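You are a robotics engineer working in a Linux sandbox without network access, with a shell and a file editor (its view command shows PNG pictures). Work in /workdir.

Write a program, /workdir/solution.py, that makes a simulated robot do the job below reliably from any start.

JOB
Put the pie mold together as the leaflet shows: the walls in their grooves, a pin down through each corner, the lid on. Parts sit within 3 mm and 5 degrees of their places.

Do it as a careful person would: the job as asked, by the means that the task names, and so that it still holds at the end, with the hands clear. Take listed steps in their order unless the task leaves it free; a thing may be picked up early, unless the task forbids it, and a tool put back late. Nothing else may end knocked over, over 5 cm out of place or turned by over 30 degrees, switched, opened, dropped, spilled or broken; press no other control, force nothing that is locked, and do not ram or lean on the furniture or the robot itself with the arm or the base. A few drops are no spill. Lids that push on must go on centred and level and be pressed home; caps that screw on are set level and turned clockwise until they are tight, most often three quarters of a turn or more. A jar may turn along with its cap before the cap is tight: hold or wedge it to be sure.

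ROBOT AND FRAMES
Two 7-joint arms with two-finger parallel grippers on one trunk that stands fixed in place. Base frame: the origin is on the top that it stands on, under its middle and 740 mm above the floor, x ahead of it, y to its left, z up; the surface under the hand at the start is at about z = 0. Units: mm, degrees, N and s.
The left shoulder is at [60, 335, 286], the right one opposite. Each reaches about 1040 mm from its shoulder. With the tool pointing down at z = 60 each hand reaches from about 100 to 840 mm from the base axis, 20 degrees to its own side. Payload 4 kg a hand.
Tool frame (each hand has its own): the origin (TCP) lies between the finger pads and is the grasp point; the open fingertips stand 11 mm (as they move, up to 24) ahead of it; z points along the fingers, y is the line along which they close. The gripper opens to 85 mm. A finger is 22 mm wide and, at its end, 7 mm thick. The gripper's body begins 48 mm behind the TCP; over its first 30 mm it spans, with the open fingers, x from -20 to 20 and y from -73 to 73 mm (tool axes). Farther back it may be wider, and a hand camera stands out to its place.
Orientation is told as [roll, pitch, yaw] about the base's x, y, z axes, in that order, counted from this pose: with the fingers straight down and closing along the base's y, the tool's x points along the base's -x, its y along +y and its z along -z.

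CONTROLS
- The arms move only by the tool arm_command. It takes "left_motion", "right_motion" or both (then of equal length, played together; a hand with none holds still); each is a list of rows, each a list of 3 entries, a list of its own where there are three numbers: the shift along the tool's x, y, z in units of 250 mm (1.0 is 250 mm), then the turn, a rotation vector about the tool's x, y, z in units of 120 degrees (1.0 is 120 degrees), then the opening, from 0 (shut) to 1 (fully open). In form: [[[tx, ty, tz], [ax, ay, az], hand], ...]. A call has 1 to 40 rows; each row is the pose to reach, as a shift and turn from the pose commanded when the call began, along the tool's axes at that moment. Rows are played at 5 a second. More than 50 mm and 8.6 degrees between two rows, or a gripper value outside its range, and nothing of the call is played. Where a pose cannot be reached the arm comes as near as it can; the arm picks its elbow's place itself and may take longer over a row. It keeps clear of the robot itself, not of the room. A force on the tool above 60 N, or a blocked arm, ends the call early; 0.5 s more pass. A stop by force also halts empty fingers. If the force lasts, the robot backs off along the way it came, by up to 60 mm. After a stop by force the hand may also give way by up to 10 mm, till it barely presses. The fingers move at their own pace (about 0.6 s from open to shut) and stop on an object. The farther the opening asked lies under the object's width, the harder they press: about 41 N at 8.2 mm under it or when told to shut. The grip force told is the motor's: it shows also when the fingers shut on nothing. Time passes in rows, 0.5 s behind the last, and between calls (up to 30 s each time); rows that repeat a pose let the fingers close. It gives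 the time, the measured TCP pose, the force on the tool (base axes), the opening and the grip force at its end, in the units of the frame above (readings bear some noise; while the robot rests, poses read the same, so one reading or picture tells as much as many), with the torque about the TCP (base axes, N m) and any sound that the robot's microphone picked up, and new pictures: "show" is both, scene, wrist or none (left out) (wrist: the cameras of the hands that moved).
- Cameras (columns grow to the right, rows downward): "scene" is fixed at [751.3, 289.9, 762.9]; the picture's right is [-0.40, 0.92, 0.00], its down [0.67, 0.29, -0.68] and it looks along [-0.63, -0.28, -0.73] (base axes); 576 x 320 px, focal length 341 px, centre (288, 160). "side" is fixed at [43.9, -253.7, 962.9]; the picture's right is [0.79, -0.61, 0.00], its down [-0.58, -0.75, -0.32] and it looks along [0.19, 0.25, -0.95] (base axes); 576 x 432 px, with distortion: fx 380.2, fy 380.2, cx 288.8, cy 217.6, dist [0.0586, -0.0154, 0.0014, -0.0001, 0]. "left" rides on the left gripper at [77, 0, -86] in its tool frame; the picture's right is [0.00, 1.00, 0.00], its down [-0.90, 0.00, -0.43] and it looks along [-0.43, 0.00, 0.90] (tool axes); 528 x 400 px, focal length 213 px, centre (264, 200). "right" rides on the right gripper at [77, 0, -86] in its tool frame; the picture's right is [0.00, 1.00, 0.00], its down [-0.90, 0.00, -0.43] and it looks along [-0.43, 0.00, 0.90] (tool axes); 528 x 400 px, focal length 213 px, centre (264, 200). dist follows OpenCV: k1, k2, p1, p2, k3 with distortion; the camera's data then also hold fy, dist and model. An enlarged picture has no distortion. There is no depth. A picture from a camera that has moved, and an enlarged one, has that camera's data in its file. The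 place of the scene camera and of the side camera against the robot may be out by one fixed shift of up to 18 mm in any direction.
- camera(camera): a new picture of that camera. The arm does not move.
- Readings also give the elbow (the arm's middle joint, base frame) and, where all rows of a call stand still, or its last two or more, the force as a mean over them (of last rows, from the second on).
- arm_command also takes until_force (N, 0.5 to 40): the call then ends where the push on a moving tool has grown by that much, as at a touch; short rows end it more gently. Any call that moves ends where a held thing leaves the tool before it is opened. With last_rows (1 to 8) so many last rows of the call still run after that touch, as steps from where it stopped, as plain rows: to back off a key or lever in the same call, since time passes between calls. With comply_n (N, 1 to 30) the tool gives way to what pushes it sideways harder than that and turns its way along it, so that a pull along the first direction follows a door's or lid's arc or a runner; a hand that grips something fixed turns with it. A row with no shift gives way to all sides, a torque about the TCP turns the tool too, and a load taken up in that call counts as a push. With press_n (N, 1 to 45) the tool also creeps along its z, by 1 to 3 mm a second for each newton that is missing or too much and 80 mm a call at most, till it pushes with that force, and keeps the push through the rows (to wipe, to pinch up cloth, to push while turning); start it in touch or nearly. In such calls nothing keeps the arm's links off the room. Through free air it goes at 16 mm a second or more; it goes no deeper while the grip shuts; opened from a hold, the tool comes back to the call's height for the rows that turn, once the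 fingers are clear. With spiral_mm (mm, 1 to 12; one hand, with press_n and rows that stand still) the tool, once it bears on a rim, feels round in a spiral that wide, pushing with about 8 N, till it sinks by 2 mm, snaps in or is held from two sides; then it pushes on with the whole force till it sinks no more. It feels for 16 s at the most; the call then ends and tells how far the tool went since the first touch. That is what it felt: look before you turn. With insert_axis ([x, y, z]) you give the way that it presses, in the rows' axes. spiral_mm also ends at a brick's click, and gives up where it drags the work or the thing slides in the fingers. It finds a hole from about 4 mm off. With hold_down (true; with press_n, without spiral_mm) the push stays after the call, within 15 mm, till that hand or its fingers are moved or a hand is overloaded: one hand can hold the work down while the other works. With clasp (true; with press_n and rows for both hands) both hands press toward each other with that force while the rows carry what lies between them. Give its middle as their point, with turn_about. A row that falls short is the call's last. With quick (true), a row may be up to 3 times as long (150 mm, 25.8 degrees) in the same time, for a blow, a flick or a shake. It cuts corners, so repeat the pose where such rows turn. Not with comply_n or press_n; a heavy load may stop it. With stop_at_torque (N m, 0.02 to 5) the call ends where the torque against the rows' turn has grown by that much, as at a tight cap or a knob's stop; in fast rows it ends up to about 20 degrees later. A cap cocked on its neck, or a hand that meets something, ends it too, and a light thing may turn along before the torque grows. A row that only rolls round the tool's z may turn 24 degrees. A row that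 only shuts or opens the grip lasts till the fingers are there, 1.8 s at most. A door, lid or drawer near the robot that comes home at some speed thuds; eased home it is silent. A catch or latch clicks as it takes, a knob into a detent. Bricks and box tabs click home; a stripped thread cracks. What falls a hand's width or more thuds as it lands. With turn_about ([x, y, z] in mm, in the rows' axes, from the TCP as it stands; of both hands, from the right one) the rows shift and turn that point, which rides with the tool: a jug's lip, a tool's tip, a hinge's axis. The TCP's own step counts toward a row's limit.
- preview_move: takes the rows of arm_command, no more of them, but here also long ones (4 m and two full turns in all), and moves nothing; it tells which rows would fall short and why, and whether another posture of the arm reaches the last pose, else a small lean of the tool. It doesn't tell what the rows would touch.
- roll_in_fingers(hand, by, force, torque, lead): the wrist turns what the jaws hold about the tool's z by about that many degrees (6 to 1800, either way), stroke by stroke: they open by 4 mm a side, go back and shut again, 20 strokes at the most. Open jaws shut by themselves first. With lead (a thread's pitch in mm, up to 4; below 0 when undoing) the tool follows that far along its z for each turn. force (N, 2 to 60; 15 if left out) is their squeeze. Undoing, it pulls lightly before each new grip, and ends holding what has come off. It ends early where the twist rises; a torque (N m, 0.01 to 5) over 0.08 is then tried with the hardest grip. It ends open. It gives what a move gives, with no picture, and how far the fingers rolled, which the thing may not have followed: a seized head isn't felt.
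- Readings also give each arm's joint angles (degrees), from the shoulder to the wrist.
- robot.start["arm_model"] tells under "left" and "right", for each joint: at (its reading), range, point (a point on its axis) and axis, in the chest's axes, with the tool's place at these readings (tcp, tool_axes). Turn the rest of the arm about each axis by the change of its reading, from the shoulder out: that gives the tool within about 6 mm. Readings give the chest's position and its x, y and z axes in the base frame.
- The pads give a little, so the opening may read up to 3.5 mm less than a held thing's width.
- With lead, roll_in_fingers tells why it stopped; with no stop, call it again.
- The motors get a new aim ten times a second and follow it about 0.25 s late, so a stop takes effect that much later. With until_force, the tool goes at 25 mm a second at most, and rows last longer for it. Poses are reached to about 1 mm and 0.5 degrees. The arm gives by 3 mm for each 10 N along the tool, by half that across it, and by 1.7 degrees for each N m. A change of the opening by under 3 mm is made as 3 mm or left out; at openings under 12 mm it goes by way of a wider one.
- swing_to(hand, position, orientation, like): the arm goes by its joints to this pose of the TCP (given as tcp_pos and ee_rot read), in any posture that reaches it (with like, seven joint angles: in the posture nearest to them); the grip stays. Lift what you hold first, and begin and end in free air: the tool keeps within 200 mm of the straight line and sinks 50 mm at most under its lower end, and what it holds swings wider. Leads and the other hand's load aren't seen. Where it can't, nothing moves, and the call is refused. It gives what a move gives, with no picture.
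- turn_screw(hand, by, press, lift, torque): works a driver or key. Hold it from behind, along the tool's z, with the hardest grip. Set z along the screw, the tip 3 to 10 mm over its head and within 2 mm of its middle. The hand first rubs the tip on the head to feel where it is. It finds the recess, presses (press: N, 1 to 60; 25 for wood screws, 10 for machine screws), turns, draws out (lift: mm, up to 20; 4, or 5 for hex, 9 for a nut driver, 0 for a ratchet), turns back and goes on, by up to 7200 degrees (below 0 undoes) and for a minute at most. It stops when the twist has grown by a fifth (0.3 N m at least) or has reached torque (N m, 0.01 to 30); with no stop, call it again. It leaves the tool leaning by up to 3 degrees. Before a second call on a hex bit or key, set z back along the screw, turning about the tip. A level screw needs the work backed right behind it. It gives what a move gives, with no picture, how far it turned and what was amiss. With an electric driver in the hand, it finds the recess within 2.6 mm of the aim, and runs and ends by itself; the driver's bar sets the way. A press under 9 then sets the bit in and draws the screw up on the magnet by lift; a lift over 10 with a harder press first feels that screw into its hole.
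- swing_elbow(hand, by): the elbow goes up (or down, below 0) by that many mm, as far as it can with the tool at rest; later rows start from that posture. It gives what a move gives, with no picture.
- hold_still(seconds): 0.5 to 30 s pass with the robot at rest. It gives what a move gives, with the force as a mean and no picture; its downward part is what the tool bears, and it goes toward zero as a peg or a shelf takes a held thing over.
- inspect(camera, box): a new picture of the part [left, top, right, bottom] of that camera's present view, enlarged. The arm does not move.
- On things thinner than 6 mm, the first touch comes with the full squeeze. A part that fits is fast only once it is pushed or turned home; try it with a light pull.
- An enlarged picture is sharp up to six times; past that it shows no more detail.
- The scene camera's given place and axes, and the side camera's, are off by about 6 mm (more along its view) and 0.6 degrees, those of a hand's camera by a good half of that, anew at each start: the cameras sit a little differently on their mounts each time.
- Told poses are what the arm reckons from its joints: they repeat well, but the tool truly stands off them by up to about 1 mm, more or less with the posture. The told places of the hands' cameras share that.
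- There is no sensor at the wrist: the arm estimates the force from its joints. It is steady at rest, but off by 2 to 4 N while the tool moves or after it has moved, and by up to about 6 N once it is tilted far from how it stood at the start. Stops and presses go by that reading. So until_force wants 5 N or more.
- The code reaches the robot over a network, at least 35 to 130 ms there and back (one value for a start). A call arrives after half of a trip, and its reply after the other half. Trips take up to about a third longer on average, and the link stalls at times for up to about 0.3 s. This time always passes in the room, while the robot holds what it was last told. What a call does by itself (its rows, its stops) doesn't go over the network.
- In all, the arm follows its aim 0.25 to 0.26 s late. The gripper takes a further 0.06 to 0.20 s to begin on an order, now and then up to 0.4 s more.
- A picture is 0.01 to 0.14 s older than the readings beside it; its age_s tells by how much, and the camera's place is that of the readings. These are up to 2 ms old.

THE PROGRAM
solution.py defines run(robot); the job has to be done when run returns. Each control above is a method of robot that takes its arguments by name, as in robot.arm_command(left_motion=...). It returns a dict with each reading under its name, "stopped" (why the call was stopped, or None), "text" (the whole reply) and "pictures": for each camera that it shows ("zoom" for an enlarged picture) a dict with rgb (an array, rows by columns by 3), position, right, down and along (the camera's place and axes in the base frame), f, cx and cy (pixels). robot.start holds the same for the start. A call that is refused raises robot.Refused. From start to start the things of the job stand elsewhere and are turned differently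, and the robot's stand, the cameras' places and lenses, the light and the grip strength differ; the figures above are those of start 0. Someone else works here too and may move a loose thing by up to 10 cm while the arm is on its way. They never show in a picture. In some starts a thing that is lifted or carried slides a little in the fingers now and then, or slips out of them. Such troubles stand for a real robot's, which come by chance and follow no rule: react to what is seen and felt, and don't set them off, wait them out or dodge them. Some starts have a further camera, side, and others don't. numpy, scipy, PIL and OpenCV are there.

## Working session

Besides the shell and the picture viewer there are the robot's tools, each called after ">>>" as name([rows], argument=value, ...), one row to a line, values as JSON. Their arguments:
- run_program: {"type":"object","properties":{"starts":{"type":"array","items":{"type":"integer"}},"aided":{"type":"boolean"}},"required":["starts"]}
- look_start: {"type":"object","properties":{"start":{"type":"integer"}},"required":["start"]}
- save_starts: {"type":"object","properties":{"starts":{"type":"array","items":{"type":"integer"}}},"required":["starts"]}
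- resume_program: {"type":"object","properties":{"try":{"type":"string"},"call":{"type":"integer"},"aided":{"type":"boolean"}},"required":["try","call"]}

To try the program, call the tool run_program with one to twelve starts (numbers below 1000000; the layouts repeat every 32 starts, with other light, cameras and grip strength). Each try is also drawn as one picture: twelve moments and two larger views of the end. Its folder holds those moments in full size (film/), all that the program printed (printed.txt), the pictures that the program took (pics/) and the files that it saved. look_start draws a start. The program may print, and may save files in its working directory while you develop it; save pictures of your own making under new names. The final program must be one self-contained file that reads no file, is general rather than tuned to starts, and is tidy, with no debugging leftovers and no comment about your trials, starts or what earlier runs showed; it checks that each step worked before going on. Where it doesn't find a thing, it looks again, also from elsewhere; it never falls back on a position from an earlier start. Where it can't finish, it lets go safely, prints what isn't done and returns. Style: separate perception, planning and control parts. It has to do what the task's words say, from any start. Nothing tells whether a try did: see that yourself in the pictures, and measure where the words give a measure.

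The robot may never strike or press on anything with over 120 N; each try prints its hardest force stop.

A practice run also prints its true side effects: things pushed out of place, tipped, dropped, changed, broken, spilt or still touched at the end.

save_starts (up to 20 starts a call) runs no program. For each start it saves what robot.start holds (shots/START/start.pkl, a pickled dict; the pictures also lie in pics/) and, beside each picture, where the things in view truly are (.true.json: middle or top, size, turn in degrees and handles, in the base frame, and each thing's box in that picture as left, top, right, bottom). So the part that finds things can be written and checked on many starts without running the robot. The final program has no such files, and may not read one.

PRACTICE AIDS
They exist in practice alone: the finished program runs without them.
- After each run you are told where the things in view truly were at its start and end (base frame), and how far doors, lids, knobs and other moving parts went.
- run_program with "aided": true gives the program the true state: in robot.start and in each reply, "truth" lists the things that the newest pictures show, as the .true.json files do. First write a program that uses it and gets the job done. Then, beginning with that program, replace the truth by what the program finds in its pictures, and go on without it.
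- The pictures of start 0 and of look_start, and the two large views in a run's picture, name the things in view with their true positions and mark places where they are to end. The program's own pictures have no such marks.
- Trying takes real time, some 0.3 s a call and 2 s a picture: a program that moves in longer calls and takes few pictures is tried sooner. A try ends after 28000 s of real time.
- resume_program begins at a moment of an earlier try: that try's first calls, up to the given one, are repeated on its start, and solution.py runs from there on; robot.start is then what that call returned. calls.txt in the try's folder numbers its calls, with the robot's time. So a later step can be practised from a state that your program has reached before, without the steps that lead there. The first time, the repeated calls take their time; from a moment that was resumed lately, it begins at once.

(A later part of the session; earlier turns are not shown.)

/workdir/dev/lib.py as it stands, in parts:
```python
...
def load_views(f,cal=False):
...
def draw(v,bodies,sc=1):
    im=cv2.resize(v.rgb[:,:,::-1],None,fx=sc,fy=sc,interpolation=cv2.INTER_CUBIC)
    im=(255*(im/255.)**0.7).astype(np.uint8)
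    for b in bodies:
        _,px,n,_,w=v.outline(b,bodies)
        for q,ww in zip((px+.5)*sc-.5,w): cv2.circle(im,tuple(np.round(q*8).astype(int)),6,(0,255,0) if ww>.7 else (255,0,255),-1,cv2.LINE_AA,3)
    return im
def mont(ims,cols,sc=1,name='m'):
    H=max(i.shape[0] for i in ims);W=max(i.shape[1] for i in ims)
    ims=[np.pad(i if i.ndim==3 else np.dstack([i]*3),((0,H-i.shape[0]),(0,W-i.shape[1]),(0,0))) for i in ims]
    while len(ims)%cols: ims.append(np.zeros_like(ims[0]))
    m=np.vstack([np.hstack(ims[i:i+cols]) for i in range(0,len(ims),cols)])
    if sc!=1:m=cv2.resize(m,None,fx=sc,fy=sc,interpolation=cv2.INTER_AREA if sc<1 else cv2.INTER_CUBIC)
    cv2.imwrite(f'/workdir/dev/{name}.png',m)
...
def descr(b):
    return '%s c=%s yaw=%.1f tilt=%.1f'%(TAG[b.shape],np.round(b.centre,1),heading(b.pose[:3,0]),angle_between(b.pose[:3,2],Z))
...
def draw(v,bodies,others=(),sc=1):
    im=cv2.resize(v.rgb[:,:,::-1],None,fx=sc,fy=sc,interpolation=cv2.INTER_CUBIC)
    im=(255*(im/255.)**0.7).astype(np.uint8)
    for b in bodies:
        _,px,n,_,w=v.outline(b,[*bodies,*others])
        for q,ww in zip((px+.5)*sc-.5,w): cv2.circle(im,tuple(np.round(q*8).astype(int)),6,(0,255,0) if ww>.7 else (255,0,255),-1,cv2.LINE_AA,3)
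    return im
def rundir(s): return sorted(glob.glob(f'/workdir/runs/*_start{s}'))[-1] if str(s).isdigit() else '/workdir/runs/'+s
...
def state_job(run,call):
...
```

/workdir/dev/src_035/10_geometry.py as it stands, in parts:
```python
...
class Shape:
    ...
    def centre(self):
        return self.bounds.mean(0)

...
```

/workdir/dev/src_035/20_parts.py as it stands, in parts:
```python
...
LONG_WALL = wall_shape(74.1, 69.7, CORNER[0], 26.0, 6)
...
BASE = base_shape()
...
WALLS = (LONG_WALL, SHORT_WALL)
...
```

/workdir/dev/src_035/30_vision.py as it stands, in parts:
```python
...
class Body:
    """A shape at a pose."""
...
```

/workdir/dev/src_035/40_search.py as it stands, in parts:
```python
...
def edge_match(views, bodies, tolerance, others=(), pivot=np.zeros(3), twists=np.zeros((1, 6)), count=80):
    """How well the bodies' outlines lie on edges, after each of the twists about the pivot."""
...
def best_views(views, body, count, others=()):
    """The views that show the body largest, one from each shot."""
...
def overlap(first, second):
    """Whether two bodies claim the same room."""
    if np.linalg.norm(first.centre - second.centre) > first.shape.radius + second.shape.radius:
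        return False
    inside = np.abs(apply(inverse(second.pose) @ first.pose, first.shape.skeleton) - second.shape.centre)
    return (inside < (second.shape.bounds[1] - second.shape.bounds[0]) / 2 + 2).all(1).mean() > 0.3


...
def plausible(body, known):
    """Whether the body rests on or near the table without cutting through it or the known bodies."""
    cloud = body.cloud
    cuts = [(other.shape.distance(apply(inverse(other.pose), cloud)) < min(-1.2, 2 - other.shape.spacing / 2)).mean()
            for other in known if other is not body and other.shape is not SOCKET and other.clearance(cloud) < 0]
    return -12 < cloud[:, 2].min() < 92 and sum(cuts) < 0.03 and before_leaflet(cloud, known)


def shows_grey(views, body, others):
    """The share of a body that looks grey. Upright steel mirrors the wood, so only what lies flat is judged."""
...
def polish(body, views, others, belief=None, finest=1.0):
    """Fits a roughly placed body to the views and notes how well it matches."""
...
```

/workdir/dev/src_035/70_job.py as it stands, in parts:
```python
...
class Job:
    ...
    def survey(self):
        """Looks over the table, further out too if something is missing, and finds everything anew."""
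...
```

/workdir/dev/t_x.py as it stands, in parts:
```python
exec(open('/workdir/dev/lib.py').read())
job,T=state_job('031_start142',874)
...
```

```bash
cd /workdir; cat src/40_search.py
```

```text
# ======================================================================================
# Perception: searching the table for the parts
# ======================================================================================

RESTING_LEANS = {LID: (0,), LONG_WALL: (0, 95, -90), SHORT_WALL: (0, 95, -80)}
SURE_MATCH = {LID: 0.58, LONG_WALL: 0.43, SHORT_WALL: 0.43, PIN: 0.57}


def resting(shape, axes, floor):
    """The pose with these axes that has the shape's middle over the origin and its lowest point on floor."""
    middle = axes @ shape.centre
    return pose([-middle[0], -middle[1], floor - (shape.skeleton @ axes[2]).min()], axes)


def stances(shape):
    """The ways in which a part may stand or lie on the table or a board."""
    if shape is LEAFLET:
        return [pose(3 * Z, turn(X, -30))]
    if shape not in NAMES:
        return [np.eye(4)]
    return [resting(shape, turn(X, lean), floor) for lean in RESTING_LEANS[shape] for floor in (0, BOARD_TOP)]


def odd_stances(shape):
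    """The ways in which a dropped part may have come to rest against something, or on top of the mold."""
    tips = [turn(turn(Z, bearing) @ X, 28) for bearing in range(0, 180 if shape is LID else 360, 45)]
    faces = [turn(X, lean) for lean in RESTING_LEANS[shape]]
    return [resting(shape, tip @ face, BOARD_TOP) for face in faces for tip in tips] + [resting(shape, face, WALL_HEIGHT) for face in faces]


def level_edges(shape, stance, count=64):
    """An even choice of the level edges that show from above."""
    eyes = [apply(inverse(stance), [x, y, 450.0]) for x in (-150, 150) for y in (-150, 150)]
    points, along, _ = (np.concatenate(column) for column in zip(*map(shape.outline, eyes)))
    points, along = apply(stance, points), along @ stance[:3, :3].T
    level = np.flatnonzero((np.abs(along[:, 2]) < 0.3) & (points[:, 2] < 100))
    picked = level[np.linspace(0, len(level) - 1, count).astype(int)]
    return points[picked], along[picked]


def unexplained_edges(view, bodies):
    """The view's edge pixels, and their directions, that belong to none of the bodies."""
    taken = np.zeros(view.size[::-1], np.uint8)
    for body in filter(view.may_see, bodies):
        _, pixels, normals, depth, _ = view.outline(body, bodies)
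        reach = normals[:, ::-1] * [-0.6, 0.6] * (body.shape.spacing * view.focal / depth)[:, None]
        cv2.polylines(taken, np.stack([pixels - reach, pixels + reach], 1).round().astype(np.int32), False, 1, 3)
    pixels, tangents = view.edgels
    keep = taken[pixels[:, 1].astype(int), pixels[:, 0].astype(int)] == 0
    return pixels[keep], tangents[keep]


class Relief:
    """How well the views agree that a level edge runs there, in percent, cell by cell over a piece of the table."""

    CELL, STOREY = 3.0, 6.0

    def __init__(self, views, region, known):
        self.low, self.known = np.asarray(region[0], float), known
        self.size = np.ceil((region[1] - self.low) / self.CELL).astype(int)
        self.shots = {}
        for view in views:
            self.shots.setdefault(view.shot, {})[view] = unexplained_edges(view, known)
        self.levels = {}

    def level(self, storey):
        if storey not in self.levels:
            height = storey * self.STOREY
            coarse = np.maximum(self.size // 6, 2)
            spots = np.dstack(np.meshgrid(*((np.arange(n) + 0.5) / n for n in coarse))) * self.size * self.CELL + self.low
            spots = np.insert(spots.reshape(-1, 2), 2, height, axis=1)
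            large = [body for body in self.known if body.shape.bounds[1, 2] > 150]
            votes, voters = np.zeros((DIRECTIONS, *self.size[::-1]), np.float32), np.float32(1)
            for edges in self.shots.values():
                seen = np.any([view.sees(spots, large) for view in edges], 0).reshape(coarse[::-1])
                if seen.any():
                    seen = cv2.resize(seen.astype(np.float32), tuple(self.size))
                    votes += self._laid_out(edges, height) * seen
                    voters = voters + seen
            self.levels[storey] = np.round(100 * votes / voters).astype(np.int8)
        return self.levels[storey]

    def _laid_out(self, edges, height):
        """The edges of one shot on a level, less what their clutter would match by chance."""
        layers = np.zeros((DIRECTIONS, *self.size[::-1]), np.float32)
        for view, (pixels, tangents) in edges.items():
            points = view.on_level(pixels, height)[:, :2]
            along = view.on_level(pixels + tangents, height)[:, :2] - points
            cells = np.round((points - self.low) / self.CELL).astype(int)
            inside = ((cells >= 0) & (cells < self.size)).all(1)
            for slack in (-0.3, 0.3):
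                layers[direction_bin(along[inside], slack), cells[inside, 1], cells[inside, 0]] = 1
        for layer in layers:
            layer[:] = np.minimum(2.2 * cv2.GaussianBlur(layer, (0, 0), 1.0), 1)
            layer -= 0.7 * cv2.blur(layer, (13, 13))
        return layers

    def candidates(self, shape, stance, count):
        """The bodies, in a stance shifted and turned on the table, that fit the edges best."""
        points, along = level_edges(shape, stance)
        pad = int(np.abs(points[:, :2]).max() * 1.5 / self.CELL) + 1
        storeys = np.round(points[:, 2] / self.STOREY).astype(int)
        padded = {s: np.pad(self.level(s), ((0, 0), (pad, pad), (pad, pad))) for s in set(storeys)}
        yaws = np.arange(0, 180 if shape in (BASE, LID) else 360, np.clip(400 / shape.radius, 2, 7.5))
        fits = np.zeros((len(yaws), *self.size[::-1]), np.int16)
        for fit, yaw in zip(fits, yaws):
            axes = turn(Z, yaw)
            cells = np.round((points @ axes.T)[:, :2] / self.CELL).astype(int) + pad
            for storey, direction, (x, y) in zip(storeys, direction_bin(along @ axes.T), cells):
                fit += padded[storey][direction, y:y + self.size[1], x:x + self.size[0]]
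        found = []
        for _ in range(count):
            index, y, x = np.unravel_index(fits.argmax(), fits.shape)
            found.append(Body(shape, pose([*(self.low + self.CELL * np.array([x, y])), 0], turn(Z, yaws[index])) @ stance))
            near = int(0.4 * shape.radius / self.CELL)
            fits[(index + np.arange(-4, 5)) % len(yaws), max(y - near, 0):y + near, max(x - near, 0):x + near] = 0
        return found


def edge_match(views, bodies, tolerance, others=(), pivot=np.zeros(3), twists=np.zeros((1, 6)), count=80):
    """How well the bodies' outlines lie on edges, after each of the twists about the pivot."""
    axes = Rotation.from_rotvec(twists[:, 3:], degrees=True).as_matrix()
    found, total = np.zeros(len(twists)), len(bodies[0].shape.edges) / 8
    for view, body in itertools.product(views, bodies):
        points, _, normals, depth, weights = view.outline(body, others)
        if len(points) < 8:
            continue
        share = max(1.0, len(points) / count)
        picked = np.arange(0, len(points) - 0.5, share).astype(int)
        back = inverse(view.shot.pose)
        local = (points[picked] - pivot) @ (back[:3, :3] @ axes).transpose(0, 2, 1) + apply(back, pivot + twists[:, :3])[:, None]
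        pixels = np.clip(np.round(view.middle + view.focal * local[..., :2] / local[..., 2:]), 0, view.size - 1).astype(int)
        away = view.chamfer[direction_bin(normals[picked, ::-1] * [1, -1]), pixels[..., 1], pixels[..., 0]] / 4
        spread = np.maximum(tolerance * view.focal / depth[picked], 1.0)
        found += share * (1 / (1 + (away / spread) ** 2)) @ weights[picked]
        total += share * weights[picked].sum()
    return found / total


def shake_into_place(bodies, views, belief, tolerances, others=(), samples=200):
    """A random search that moves the bodies together and narrows down on the best match. Gives that match."""
    random = np.random.default_rng(0)
    cover, gone, pivot = belief.scatter @ belief.scatter.T, np.zeros(6), belief.pivot
    stiffness = belief.stiffness(pivot)
    for tolerance in tolerances:
        twists = random.multivariate_normal(np.zeros(6), cover, samples)
        twists[0] = 0
        match = edge_match(views, bodies, tolerance, others, pivot + gone[:3], twists)
        stray = (((gone + twists) @ stiffness) * (gone + twists)).sum(1)
        best = twists[np.argsort(0.002 * stray - match)[:samples // 10]]
        step = np.average(best, 0, weights=1 / (1 + np.arange(len(best))))
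        for body in bodies:
            body.pose = twisted_about(body.pose, step, pivot + gone[:3])
        cover, gone = 0.3 * cover + 0.7 * np.cov(best.T) + 0.3 * np.outer(step, step), gone + step
    return match.max()


def camera_error(views, tool):
    """How the camera truly sits against the place told for it, from views of the open fingers."""
    told, spreads = views[0].shot.pose, np.array([3, 3, 6, 0.35, 0.35, 0.35])
    fits = [Body(OPEN_FINGERS, shifted(tool, depth * told[:3, 2])) for depth in (-7, 0, 7)]
    for fingers in fits:
        shake_into_place([fingers], views, Belief(tool, spreads, told), np.geomspace(3, 0.4, 10), samples=400)
        adjust([fingers], views, Belief(tool, 3 * spreads, told), np.geomspace(0.6, 0.2, 8))
    best = max(fits, key=lambda fingers: edge_match(views, [fingers], 0.4)[0])
    return inverse(told) @ tool @ inverse(best.pose) @ told


def best_views(views, body, count, others=()):
    """The views that show the body largest, one from each shot."""
    def worth(view):
        points = apply(body.pose, body.shape.skeleton[::max(1, len(body.shape.skeleton) // 20)])
        return view.sees(points, others).mean() ** 2 * view.focal / np.linalg.norm(view.eye - body.centre)

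    ranked = sorted(((worth(view), i) for i, view in enumerate(views) if view.may_see(body)), reverse=True)
    chosen = {}
    for value, index in ranked:
        if value > 0.15 * ranked[0][0]:
            chosen.setdefault(views[index].shot, views[index])
    return list(chosen.values())[:count]


def overlap(first, second):
    """Whether two bodies claim the same room."""
    if np.linalg.norm(first.centre - second.centre) > first.shape.radius + second.shape.radius:
        return False
    inside = np.abs(apply(inverse(second.pose) @ first.pose, first.shape.skeleton) - second.shape.centre)
    return (inside < (second.shape.bounds[1] - second.shape.bounds[0]) / 2 + 2).all(1).mean() > 0.3


def lies_on(upper, lower):
    """Whether one part would be in the way of lifting another; if each seems to be, the higher one is."""
    def covers(first, second):
        cloud = second.cloud[(second.shape.cloud[:, 2] > PIN_SHAFT) | (second.shape is not PIN)]
        return first.hides(cloud + 2 * Z, second.centre + 1e4 * Z).mean() > 0.025

    return upper is not lower and covers(upper, lower) and (upper.centre[2] > lower.centre[2] or not covers(lower, upper))


def distinct(bodies, count, rivals=1):
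    """The first count of the bodies, with no more than rivals of them in the same room."""
    chosen = []
    for body in bodies:
        if len(chosen) < count and sum(overlap(body, other) for other in chosen) < rivals:
            chosen.append(body)
    return chosen


def before_leaflet(points, known):
    """Whether the points are neither a drawing on the leaflet nor beyond it, where the table ends."""
    return all((LEAFLET.distance(apply(inverse(other.pose), points)) < 5).mean() < 0.2
               and apply(inverse(level(other.pose)), points)[:, 1].max() < BACKDROP.bounds[0, 1]
               for other in known if other.shape is LEAFLET)


def plausible(body, known):
    """Whether the body rests on or near the table without cutting through it or the known bodies."""
    cloud = body.cloud
    cuts = [(other.shape.distance(apply(inverse(other.pose), cloud)) < min(-1.2, 2 - other.shape.spacing / 2)).mean()
            for other in known if other is not body and other.shape is not SOCKET and other.clearance(cloud) < 0]
    return -12 < cloud[:, 2].min() < 92 and sum(cuts) < 0.03 and before_leaflet(cloud, known)


def shows_grey(views, body, others):
    """The share of a body that looks grey. Upright steel mirrors the wood, so only what lies flat is judged."""
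    if body.shape not in (BASE, LID) and not (body.shape in WALLS and body.lean > 45):
        return 1.0
    points, shares = body.cloud[::11], []
    for view in best_views(views, body, 5, others):
        x, y = view.project(points[view.sees(points, others)])[0].round().astype(int).T
        shares += list(view.grey[y, x])
    return np.mean(shares) if shares else 0.0


def fit_load(load, pads, views, others, slides=()):
    """The load where views show it in the fingers. If slides are given, it may have slid down by one of them or tipped."""
    pin, spin, steady = load.shape is PIN, 3.0 if load.shape is LID else 0.2, len(slides) == 0
    across = unit(pads[:3, 1] * [1, 1, 0])
    upright = pose(pads[:3, 3], np.stack([np.cross(across, Z), across, Z], 1))

    def fit(slide, tip, along, down, pitch):
        body = Body(load.shape, twisted_about(load.pose, np.concatenate([-slide * Z, tip * across]), pads[:3, 3]))
        belief = Belief(body.pose, (0.1 if pin and not steady else along, 0.25, down, 0.3, 0.05 if pin else pitch, spin), upright)
        adjust([body], views, belief, [*np.geomspace(1.6, 0.3, 7), 0.3, 0.25, 0.25], others, trust_size=not pin)
        body.match = edge_match(views, [body], 0.35, others, count=300)[0]
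        return body

    if steady:
        return fit(0, 0, 1.5, 0.2, 0.3)
    held = fit(0, 0, 1.0, 0.7, 0.6)
    moved = [fit(slide, 0, 1.2, 6, 0.7) for slide in slides]
    moved += [fit(0, tip, 1.2, 2, 5) for tip in (-15, -10, -5, 5, 10, 15) if not pin]
    moved = [body for body in moved if (load.centre - body.centre)[2] < max(slides) + 3]
    best = max([held, *moved], key=lambda body: body.match)
    shift, swivel = np.linalg.norm(best.centre - held.centre), gap(best.pose, held.pose)[1]
    log("   load held %.2f" % held.match, "slid", [("%.2f" % b.match, "%.1f" % (b.centre - load.centre)[2]) for b in moved])  # DEV
    return best if shift > 2.5 or swivel > 2 or best.match > held.match + 0.04 else held


def fit_point(pin, pads, view):
    """Tips a held pin between the pads until its point lies where the view shows it."""
    axis, across = pin.pose[:3, 2], pads[:3, 1]
    across = across * np.sign(np.cross(across, axis) @ (view.eye - pin.centre))
    toward = np.cross(across, axis)
    point = pose(pin.pose[:3, 3], np.stack([toward, across, axis], 1))
    points, along = apply(point, PIN_POINT.edges[:, :3]), PIN_POINT.edges[:, 3:6] @ point[:3, :3].T
    normals = unit(view.project(points + 0.1 * along)[0] - view.project(points)[0])[:, ::-1] * [-1, 1]
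    twists = np.array([[0, 0, 0, *(tip * across + lean * toward)] for tip in np.arange(-10, 10, 0.1) for lean in np.arange(-1, 1.05, 0.1)])
    moved = (points - pads[:3, 3]) @ Rotation.from_rotvec(twists[:, 3:], degrees=True).as_matrix().transpose(0, 2, 1) + pads[:3, 3]
    strength = view.edge_strength(view.project(moved)[0], normals)
    sure = strength / (strength + 8 * view.grain)
    cone, right = PIN_POINT.edges[:, 0] > 0, PIN_POINT.edges[:, 1] > 0
    fits = np.prod([sure[:, chosen].mean(1) for chosen in (cone & right, cone & ~right, ~cone)], 0) ** (1 / 3)
    fits /= 1 + (np.linalg.norm(twists, axis=1) / 12) ** 2
    best = twists[fits.argmax()]
    log("   point %.1f %.1f %.2f" % (best[3:] @ across, best[3:] @ toward, fits.max()), "second %.2f" % fits[np.abs((twists - best)[:, 3:] @ across) > 1].max())  # DEV
    if fits.max() > 0.2:
        pin.pose = twisted_about(pin.pose, best, pads[:3, 3])


def fit_mouth(mouth, view, others):
    """Shifts the mouth of a bore, level with the table, onto its picture. Tells whether it shows there."""
    belief = Belief(mouth.pose, (1.7, 1.7, 0.01, 0.01, 0.01, 0.01))
    shake_into_place([mouth], [view], belief, (1.0, 0.6, 0.4, 0.3), others)
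    adjust([mouth], [view], belief, (0.4, 0.3, 0.2, 0.2), others)
    log("   bore", (mouth.pose - belief.anchor)[:2, 3].round(1), "%.2f" % edge_match([view], [mouth], 0.3, others)[0])  # DEV
    return edge_match([view], [mouth], 0.3, others)[0] > 0.35


def flipped(body):
    """The poses in which a wall fills the same room the other way round."""
    return [Body(body.shape, twisted_about(body.pose, np.concatenate([np.zeros(3), 180 * axis]), body.centre)) for axis in body.pose[:3, :3].T]


def rough_belief(body, wide=1.0):
    """How far a thing on the table may truly be from a rough pose."""
    across, spin = 3 * wide, 200 / body.shape.radius * wide
    if body.shape not in (*NAMES, LEAFLET):
        return Belief(level(body.pose), (across, across, 1.0, 0.25, 0.25, spin))
    if body.shape is PIN:
        head, sink = pose(apply(body.pose, PIN_HEAD_MIDDLE * Z)), body.pose[2, 3] - BOARD_TOP
        if body.lean < 30 and -15 < sink < 6:
            return Belief(shifted(body.pose, -sink * Z), (across, across, 0.1, 1.5, 1.5, 6), head)
        return Belief(body.pose, (across, across, across, 6, 6, 6), head)
    lean = {LEAFLET: 0.7, LID: 2.5 + min(body.lean, 20) / 4}.get(body.shape, 6.0) * wide
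    return Belief(body.pose, (across, across, across, lean, lean, spin), pose(body.centre))


def polish(body, views, others, belief=None, finest=1.0):
    """Fits a roughly placed body to the views and notes how well it matches."""
    belief = belief or rough_belief(body)
    views = best_views(views, body, 6, others) if len(views) > 4 else views
    shake_into_place([body], views, belief, np.geomspace(3.5, 1.3 * finest, 7), others)
    adjust([body], views, belief, finest * np.array([1.5, 1.2, 1, 1, 1]), others)
    body.match = edge_match(views, [body], 1.2 * finest, others)[0]
    return body


def right_way_round(body, views, others, finest=1.0):
    """The best fit of a wall among the ways round that it may be."""
    rivals = [polish(rival, views, others, finest=finest) for rival in flipped(body)] if body.shape in WALLS else []
    return max([body, *rivals], key=lambda rival: rival.match)


def search(shape, views, region, known, count=1, hints=(), phantoms=()):
    """Up to count bodies of this shape in the region, the likeliest first, leaving out the known ones.

    What looks like one of the phantoms, which a close look did not find, counts for less.
    """
    def worth(body):
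        doubts = sum(other.shape is shape and np.linalg.norm(other.centre - body.centre) < 8 for other in phantoms)
        return body.match * min(1, 0.3 + shows_grey(views, body, known)) - 0.1 * doubts

    def best(bodies, most, rivals=1):
        return distinct(sorted(bodies, key=worth, reverse=True), most, rivals)

    def fitted(guesses):
        guesses = [body for body in guesses if not any(overlap(body, other) for other in known)]
        for body in guesses:
            body.match = shake_into_place([body], best_views(views, body, 4, known), rough_belief(body), (3, 2), known, 120)
        guesses = [polish(body, views, known) for body in best(guesses, 3 + 3 * count, 2)]
        return [body for body in guesses if shape is LEAFLET or plausible(body, known)]

    if shape is PIN:
        fits = search_pins(views, region, known)
    else:
        relief = Relief(views, region, known)
        guesses = [body for stance in stances(shape) for body in relief.candidates(shape, stance, 12 if shape is LEAFLET else 2 + 2 * count)]
        fits = fitted(guesses + [Body(shape, hint.pose) for hint in hints if hint.shape is shape])
        if shape in NAMES and sum(worth(body) > SURE_MATCH[shape] for body in best(fits, count)) < count:
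            fits += fitted([body for stance in odd_stances(shape) for body in relief.candidates(shape, stance, 1 + count)])
    found = [right_way_round(body, views, known) for body in best(fits, count)]
    for body in found:
        body.match = worth(body)
    return found


def shows_brass(views, pin, others):
    """The share of the views in which the pin's head, where they can see it, looks like brass."""
    head = apply(pin.pose, [PIN_HEAD_MIDDLE * Z])
    shares = []
    for view in views:
        spots = head + 3.5 * np.array([X, -X, Y, -Y]) @ view.shot.pose[:3, :3].T
        x, y = view.project(spots[view.sees(spots, others)])[0].round().astype(int).T
        shares += list(view.brass[y, x])
    return np.mean(shares) if shares else 0.0


def brass_heads(views, region, known):
    """The middles of the pins' heads that at least two shots agree on, with their votes."""
    screens = [body for body in known if body.shape.bounds[1, 2] > 150]
    points = []
    for view in views:
        _, _, stats, middles = cv2.connectedComponentsWithStats(view.brass.astype(np.uint8))
        for area, middle in zip(stats[1:, cv2.CC_STAT_AREA], middles[1:]):
            line = np.array([view.on_level(middle, height) for height in range(4, 120, 2)])
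            size = area * (view.project(line[0])[1] / view.focal) ** 2
            if 50 < size < 1200 and view.sees(line[:1], screens)[0]:
                points.append(line)
    points = np.concatenate(points or [np.zeros((0, 3))])
    points = points[((points[:, :2] > region[0]) & (points[:, :2] < region[1])).all(1)]
    votes, voters = {}, {}
    for view in views:
        pixels, depth = view.project(points)
        seen = view.sees(points, screens + [body for body in known if body.shape in NAMES])
        x, y = np.clip(pixels.round(), 0, view.size - 1).astype(int).T
        inside = cv2.distanceTransform((view.brass | view.glare).astype(np.uint8), cv2.DIST_L2, 3)[y, x] * depth / view.focal
        votes[view.shot] = np.maximum(votes.get(view.shot, 0), seen * np.sqrt(np.minimum(inside / 6, 1)))
        voters[view.shot] = np.maximum(voters.get(view.shot, 0), seen)
    support = sum(votes.values()) / (sum(voters.values()) + 1.0) * (sum(vote > 0 for vote in votes.values()) >= 2)
    heads = []
    while len(points) and support.max() > 0.35:
        best = support.argmax()
        near = np.linalg.norm(points - points[best], axis=1) < 28
        heads.append((points[near & (support > 0.9 * support[best])].mean(0), support[best]))
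        support[near] = 0
    return heads


def search_pins(views, region, known):
    """All pins in the region, standing or lying, the likeliest first, leaving out the known ones."""
    pins = []
    for head, support in brass_heads(views, region, known):
        stands = [np.eye(3)] if head[2] > 40 else [turn(Z, yaw) @ turn(Y, 85) for yaw in range(0, 360, 10)]
        guesses = [Body(PIN, pose(head - PIN_HEAD_MIDDLE * axes[:, 2], axes)) for axes in stands]
        if before_leaflet(head[None], known) and not any(other.shape is PIN and other.clearance(head[None]) < 3 for other in known):
            near = best_views(views, guesses[0], 6, known)
            pin = max(guesses, key=lambda guess: edge_match(near, [guess], 2.5, known)[0])
            polish(pin, views, [*known, Body(SOCKET, pin.pose)] if pin.lean < 30 else known, rough_belief(pin, 0.4))
            pin.match = support
            pins.append(pin)
    return pins
```

```bash
cd /workdir; sed -n 1,153p src/30_vision.py; sed -n 207,250p src/30_vision.py
```

```text
# ======================================================================================
# Perception: pictures, and fitting the shapes to their edges
# ======================================================================================

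DIRECTIONS = 12


def direction_bin(vectors, slack=0.0):
    return np.round(np.arctan2(vectors[..., 1], vectors[..., 0]) * (DIRECTIONS / np.pi) + slack).astype(int) % DIRECTIONS


class Shot:
    """One place of a camera, with the hand that blocks its view; all the pictures taken from there share it."""

    def __init__(self, place, hand=()):
        self.pose, self.hand = place, list(hand)


class View:
    """One picture with its edges."""

    def __init__(self, picture, shot):
        self.rgb, self.shot = picture["rgb"], shot
        self.focal, self.middle = picture["f"], np.array([picture["cx"], picture["cy"]]) - 0.5
        self.size = np.array(self.rgb.shape[1::-1])
        shade = self.shade()
        dx, dy = cv2.Scharr(shade, -1, 1, 0) / 32, cv2.Scharr(shade, -1, 0, 1) / 32
        # Edge energy with its direction as a doubled angle, so that the sign of the contrast drops out.
        energy = np.dstack([(dx * dx - dy * dy).mean(2), (2 * dx * dy).mean(2)])
        self.energy = cv2.GaussianBlur(energy, (0, 0), 0.5)
        self.grain = float(np.clip(np.percentile(np.linalg.norm(self.energy[::3, ::3], axis=2), 40) ** 0.5, 0.004, 0.016))

    def shade(self):
        """The colours on a scale on which brighter light only adds a constant."""
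        return cv2.GaussianBlur(np.log(self.rgb.astype(np.float32) + 14), (0, 0), 0.8)

    def edgels(self):
        """The pixels on edges, and the directions of these edges."""
        strength = np.sqrt(np.linalg.norm(self.energy, axis=2))
        angle = np.arctan2(self.energy[..., 1], self.energy[..., 0]) / 2
        normals = np.dstack([np.cos(angle), np.sin(angle)])
        pixels = np.dstack(np.meshgrid(*map(np.arange, self.size))).astype(np.float32)
        beside = np.maximum(*(cv2.remap(strength, pixels + side * normals, None, cv2.INTER_LINEAR) for side in (-1, 1)))
        ridge = (strength >= 0.97 * beside) & (strength > np.clip(6 * self.grain, 0.04, 0.06)) & self.contains(pixels)
        return pixels[ridge], normals[ridge][:, ::-1] * [-1, 1]

    def chamfer(self):
        """For each direction and pixel: how far away the nearest such edge is, in quarters of a pixel."""
        pixels, tangents = self.edgels
        maps = np.ones((DIRECTIONS, *self.size[::-1]), np.uint8)
        for slack in (-0.4, 0.4):
            maps[direction_bin(tangents, slack), pixels[:, 1].astype(int), pixels[:, 0].astype(int)] = 0
        return np.array([4 * np.minimum(cv2.distanceTransform(layer, cv2.DIST_L2, 3), 63) for layer in maps], np.uint8)

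    def brass(self):
        """The pixels that are far yellower than the wood."""
        shade = self.shade()
        yellow = (shade[..., 0] + shade[..., 1]) / 2 - shade[..., 2]
        mask = (yellow > max(np.percentile(yellow, 65), 0.25) + 0.33) & (shade[..., 0] - shade[..., 1] < 0.6 * yellow)
        return cv2.morphologyEx(mask.astype(np.uint8), cv2.MORPH_CLOSE, np.ones((3, 3))) > 0

    def glare(self):
        """The small bright spots, such as a pin's head makes where it mirrors a lamp."""
        green = self.shade()[..., 1]
        _, labels, stats, _ = cv2.connectedComponentsWithStats((green > np.median(green) + 0.25).astype(np.uint8))
        return (stats[:, cv2.CC_STAT_AREA] < (self.focal / 20) ** 2)[labels]

    def grey(self):
        """The pixels that are much less red than the wood."""
        warmth = self.shade() @ [1, 0, -1]
        return warmth < np.percentile(warmth[::3, ::3], 80) - 0.14

    @staticmethod
    def told_pose(picture):
        axes = np.stack([picture["right"], picture["down"], picture["along"]], 1)
        return pose(picture["position"], Rotation.from_matrix(axes).as_matrix())

    @property
    def eye(self):
        return self.shot.pose[:3, 3]

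    def project(self, points):
        """Pixels and depths of points in the base frame."""
        local = apply(inverse(self.shot.pose), points)
        depth = np.maximum(local[..., 2], 1e-3)
        return self.middle + self.focal * local[..., :2] / depth[..., None], depth

    def contains(self, pixels, margin=2):
        return ((pixels > margin) & (pixels < self.size - 1 - margin)).all(-1)

    def rays(self, pixels):
        local = np.concatenate([(np.asarray(pixels) - self.middle) / self.focal, np.ones(np.shape(pixels)[:-1] + (1,))], -1)
        return local @ self.shot.pose[:3, :3].T

    def on_level(self, pixels, height):
        rays = self.rays(pixels)
        return self.eye + rays * ((height - self.eye[2]) / np.minimum(rays[..., 2:], -1e-3))

    def sees(self, points, others=()):
        """Which of the points are in the picture, and not behind the hand or the other bodies."""
        eye = self.eye
        pixels, depth = self.project(points)
        keep = self.contains(pixels) & (depth > 20)
        for other in [*others, *self.shot.hand]:
            if keep.any():
                lifted = points[keep] + (10 if other.shape is LEAFLET else 0.6) * unit(eye - points[keep])
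                keep[keep] = ~other.hides(lifted, eye)
        return keep

    def may_see(self, body):
        pixel, depth = self.project(body.centre)
        return depth > 1 and self.contains(pixel, -1.5 * self.focal * body.shape.radius / depth)

    def outline(self, body, others=()):
        """The body's edges that show here: points, pixels, their normals, depths and weights."""
        points, along, contour = body.shape.outline(apply(inverse(body.pose), self.eye))
        points, along = apply(body.pose, points), along @ body.pose[:3, :3].T
        keep = self.sees(points, [other for other in others if other is not body])
        points, along = points[keep], along[keep]
        pixels, depth = self.project(points)
        tangent = unit(self.project(points + 0.5 * along)[0] - pixels)
        return points, pixels, tangent[:, ::-1] * [-1, 1], depth, np.where(contour[keep], 1.0, 0.5)

    def edge_strength(self, pixels, normals):
        """How strong an edge runs through each pixel across its normal."""
        energy = cv2.remap(self.energy, pixels.astype(np.float32), None, cv2.INTER_LINEAR)
        doubled = np.stack([normals[..., 0] ** 2 - normals[..., 1] ** 2, 2 * normals[..., 0] * normals[..., 1]], -1)
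        return np.sqrt(np.maximum((energy * doubled).sum(-1), 0))

    def edge_offsets(self, pixels, normals, spread):
        """For each pixel: where along its normal an edge lies, within about spread, and how surely."""
        steps = np.arange(-np.ceil(2.5 * spread.max()) - 1, np.ceil(2.5 * spread.max()) + 1.1, 0.67)
        line = (pixels[:, None] + steps[:, None] * normals[:, None]).astype(np.float32)
        tangent = (normals[:, None, ::-1] * [-1.5, 1.5]).astype(np.float32)
        energy = sum(cv2.remap(self.energy, line + side * tangent, None, cv2.INTER_LINEAR) for side in (-1, 0, 1)) / 3
        doubled = np.stack([normals[:, 0] ** 2 - normals[:, 1] ** 2, 2 * normals[:, 0] * normals[:, 1]], 1)
        aligned = (energy * doubled[:, None]).sum(2)
        strength = np.sqrt(np.maximum(3 * aligned - 2 * np.linalg.norm(energy, axis=2), 0))
        before, here, after = strength[:, :-2], strength[:, 1:-1], strength[:, 2:]
        peak = (here > before) & (here >= after)
        offsets = steps[1:-1] + 0.335 * (before - after) / np.minimum(before - 2 * here + after, -1e-9) * peak
        weights = peak * here ** 3 / (here ** 3 + (2.5 * self.grain) ** 3) * np.exp(-0.5 * (offsets / spread[:, None]) ** 2)
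        best = weights.argmax(1)
        rows = np.arange(len(best))
        share = weights ** 2
        return (share * offsets).sum(1) / (share.sum(1) + 1e-12), weights[rows, best]


        return root.T @ root


def edge_evidence(view, body, others, reach, pivot):
    """Normal equations for a twist of the body about the pivot, from the edges within about reach (mm) of its outline."""
    points, pixels, normals, depth, weights = view.outline(body, others)
    if len(points) < 4:
        return np.zeros((6, 6)), np.zeros(6)
    scale = view.focal / depth
    spread = np.maximum(reach * scale, 0.9)
    offsets, sure = view.edge_offsets(pixels, normals, spread)
    slope = -(normals * (pixels - view.middle)).sum(1, keepdims=True) / view.focal
    push = scale[:, None] * np.hstack([normals, slope]) @ view.shot.pose[:3, :3].T
    jacobian = np.hstack([push, np.cross(points - pivot, push) * np.pi / 180])
    trust = weights * sure / (0.5 ** 2 + (0.35 * scale) ** 2 + (0.5 * spread) ** 2) / 4
    return (jacobian.T * trust) @ jacobian, jacobian.T @ (trust * offsets)


def adjust(bodies, views, belief, reaches, others=(), trust_size=True):
    """Moves the bodies together until their outlines lie on the pictures' edges; the belief is about the first.

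    Unless trust_size is set, how large a body looks tells nothing of its distance.
    """
    for reach in reaches:
        pivot = bodies[0].pose[:3, 3]
        matrix = belief.stiffness(pivot)
        vector = matrix @ twist_between(bodies[0].pose, belief.anchor)
        for view, body in itertools.product(views, bodies):
            if view.may_see(body):
                stiffness, pull = edge_evidence(view, body, others, reach, pivot)
                if not trust_size:
                    ray = np.concatenate([unit(belief.pivot - view.eye), np.zeros(3)])
                    share = stiffness @ ray / (ray @ stiffness @ ray + 0.01)
                    stiffness, pull = stiffness - np.outer(share, stiffness @ ray), pull - share * (ray @ pull)
                matrix, vector = matrix + stiffness, vector + pull
        step = np.linalg.solve(matrix + 0.05 / (0.5 + reach) * np.eye(6), vector)
        for body in bodies:
            body.pose = twisted_about(body.pose, step, pivot)
```

```bash
cd /workdir; ls runs/036_start159 | grep -E "survey" | head -5; cat > dev/t_ph.py <<'E'
exec(open('/workdir/dev/lib.py').read())
f=sorted(glob.glob(rundir('036_start159')+'/*survey.pkl'))[2]
views,ex=load_views(f)
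job,T=state_job('036_start159',446);t=job.table
print([descr(b) for b in t.loose if b.shape in WALLS],len(t.placed))
bodies=[Body(globals()[n],p) for n,p,m in ex['bodies']]
known=[b for b in bodies if b.shape not in WALLS]
true=[b for b in t.loose+list(t.placed.values()) if b.shape is LONG_WALL and abs(b.centre[0]-192)<5][0]
b=polish(Body(LONG_WALL,true.pose),views,known);print('true',descr(b),b.match,plausible(b,known),[overlap(b,o) for o in known if o.shape is BASE])
for b in bodies:
    if b.shape in WALLS: print(descr(b),edge_match(best_views(views,b,6,known),[b],1.2,known)[0],shows_grey(views,b,known))
vs=best_views(views,b,6,known)
mont([cv2.resize(draw(v,[b for b in bodies if b.shape in WALLS],known),None,fx=1,fy=1) for v in vs],3)
E
python dev/t_ph.py
```

```text
001_survey.pkl
031_survey.pkl
038_survey.pkl
046_survey.pkl
060_survey.pkl
['short c=[132.5 207.9   2.4] yaw=-47.5 tilt=90.0', 'long c=[254.8  65.6  35.5] yaw=-92.8 tilt=148.8', 'short c=[229.3  -6.4  36.7] yaw=177.4 tilt=0.0', 'long c=[192.1  76.2  36.1] yaw=86.9 tilt=0.4'] 0
true long c=[193.   77.2  37.7] yaw=86.7 tilt=0.9 0.6001063820677649 False [np.True_]
long c=[307.1  71.   10.2] yaw=-92.8 tilt=89.9 0.5306246898279358 0.9556451612903226
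long c=[243.4  79.   12.2] yaw=-94.5 tilt=97.4 0.4300932306941294 0.9616252821670429
short c=[132.6 208.9   2.8] yaw=-48.0 tilt=87.4 0.5152029658340435 0.8711340206185567
short c=[190.8  36.3  37. ] yaw=87.1 tilt=0.5 0.432095224794916 1.0
```

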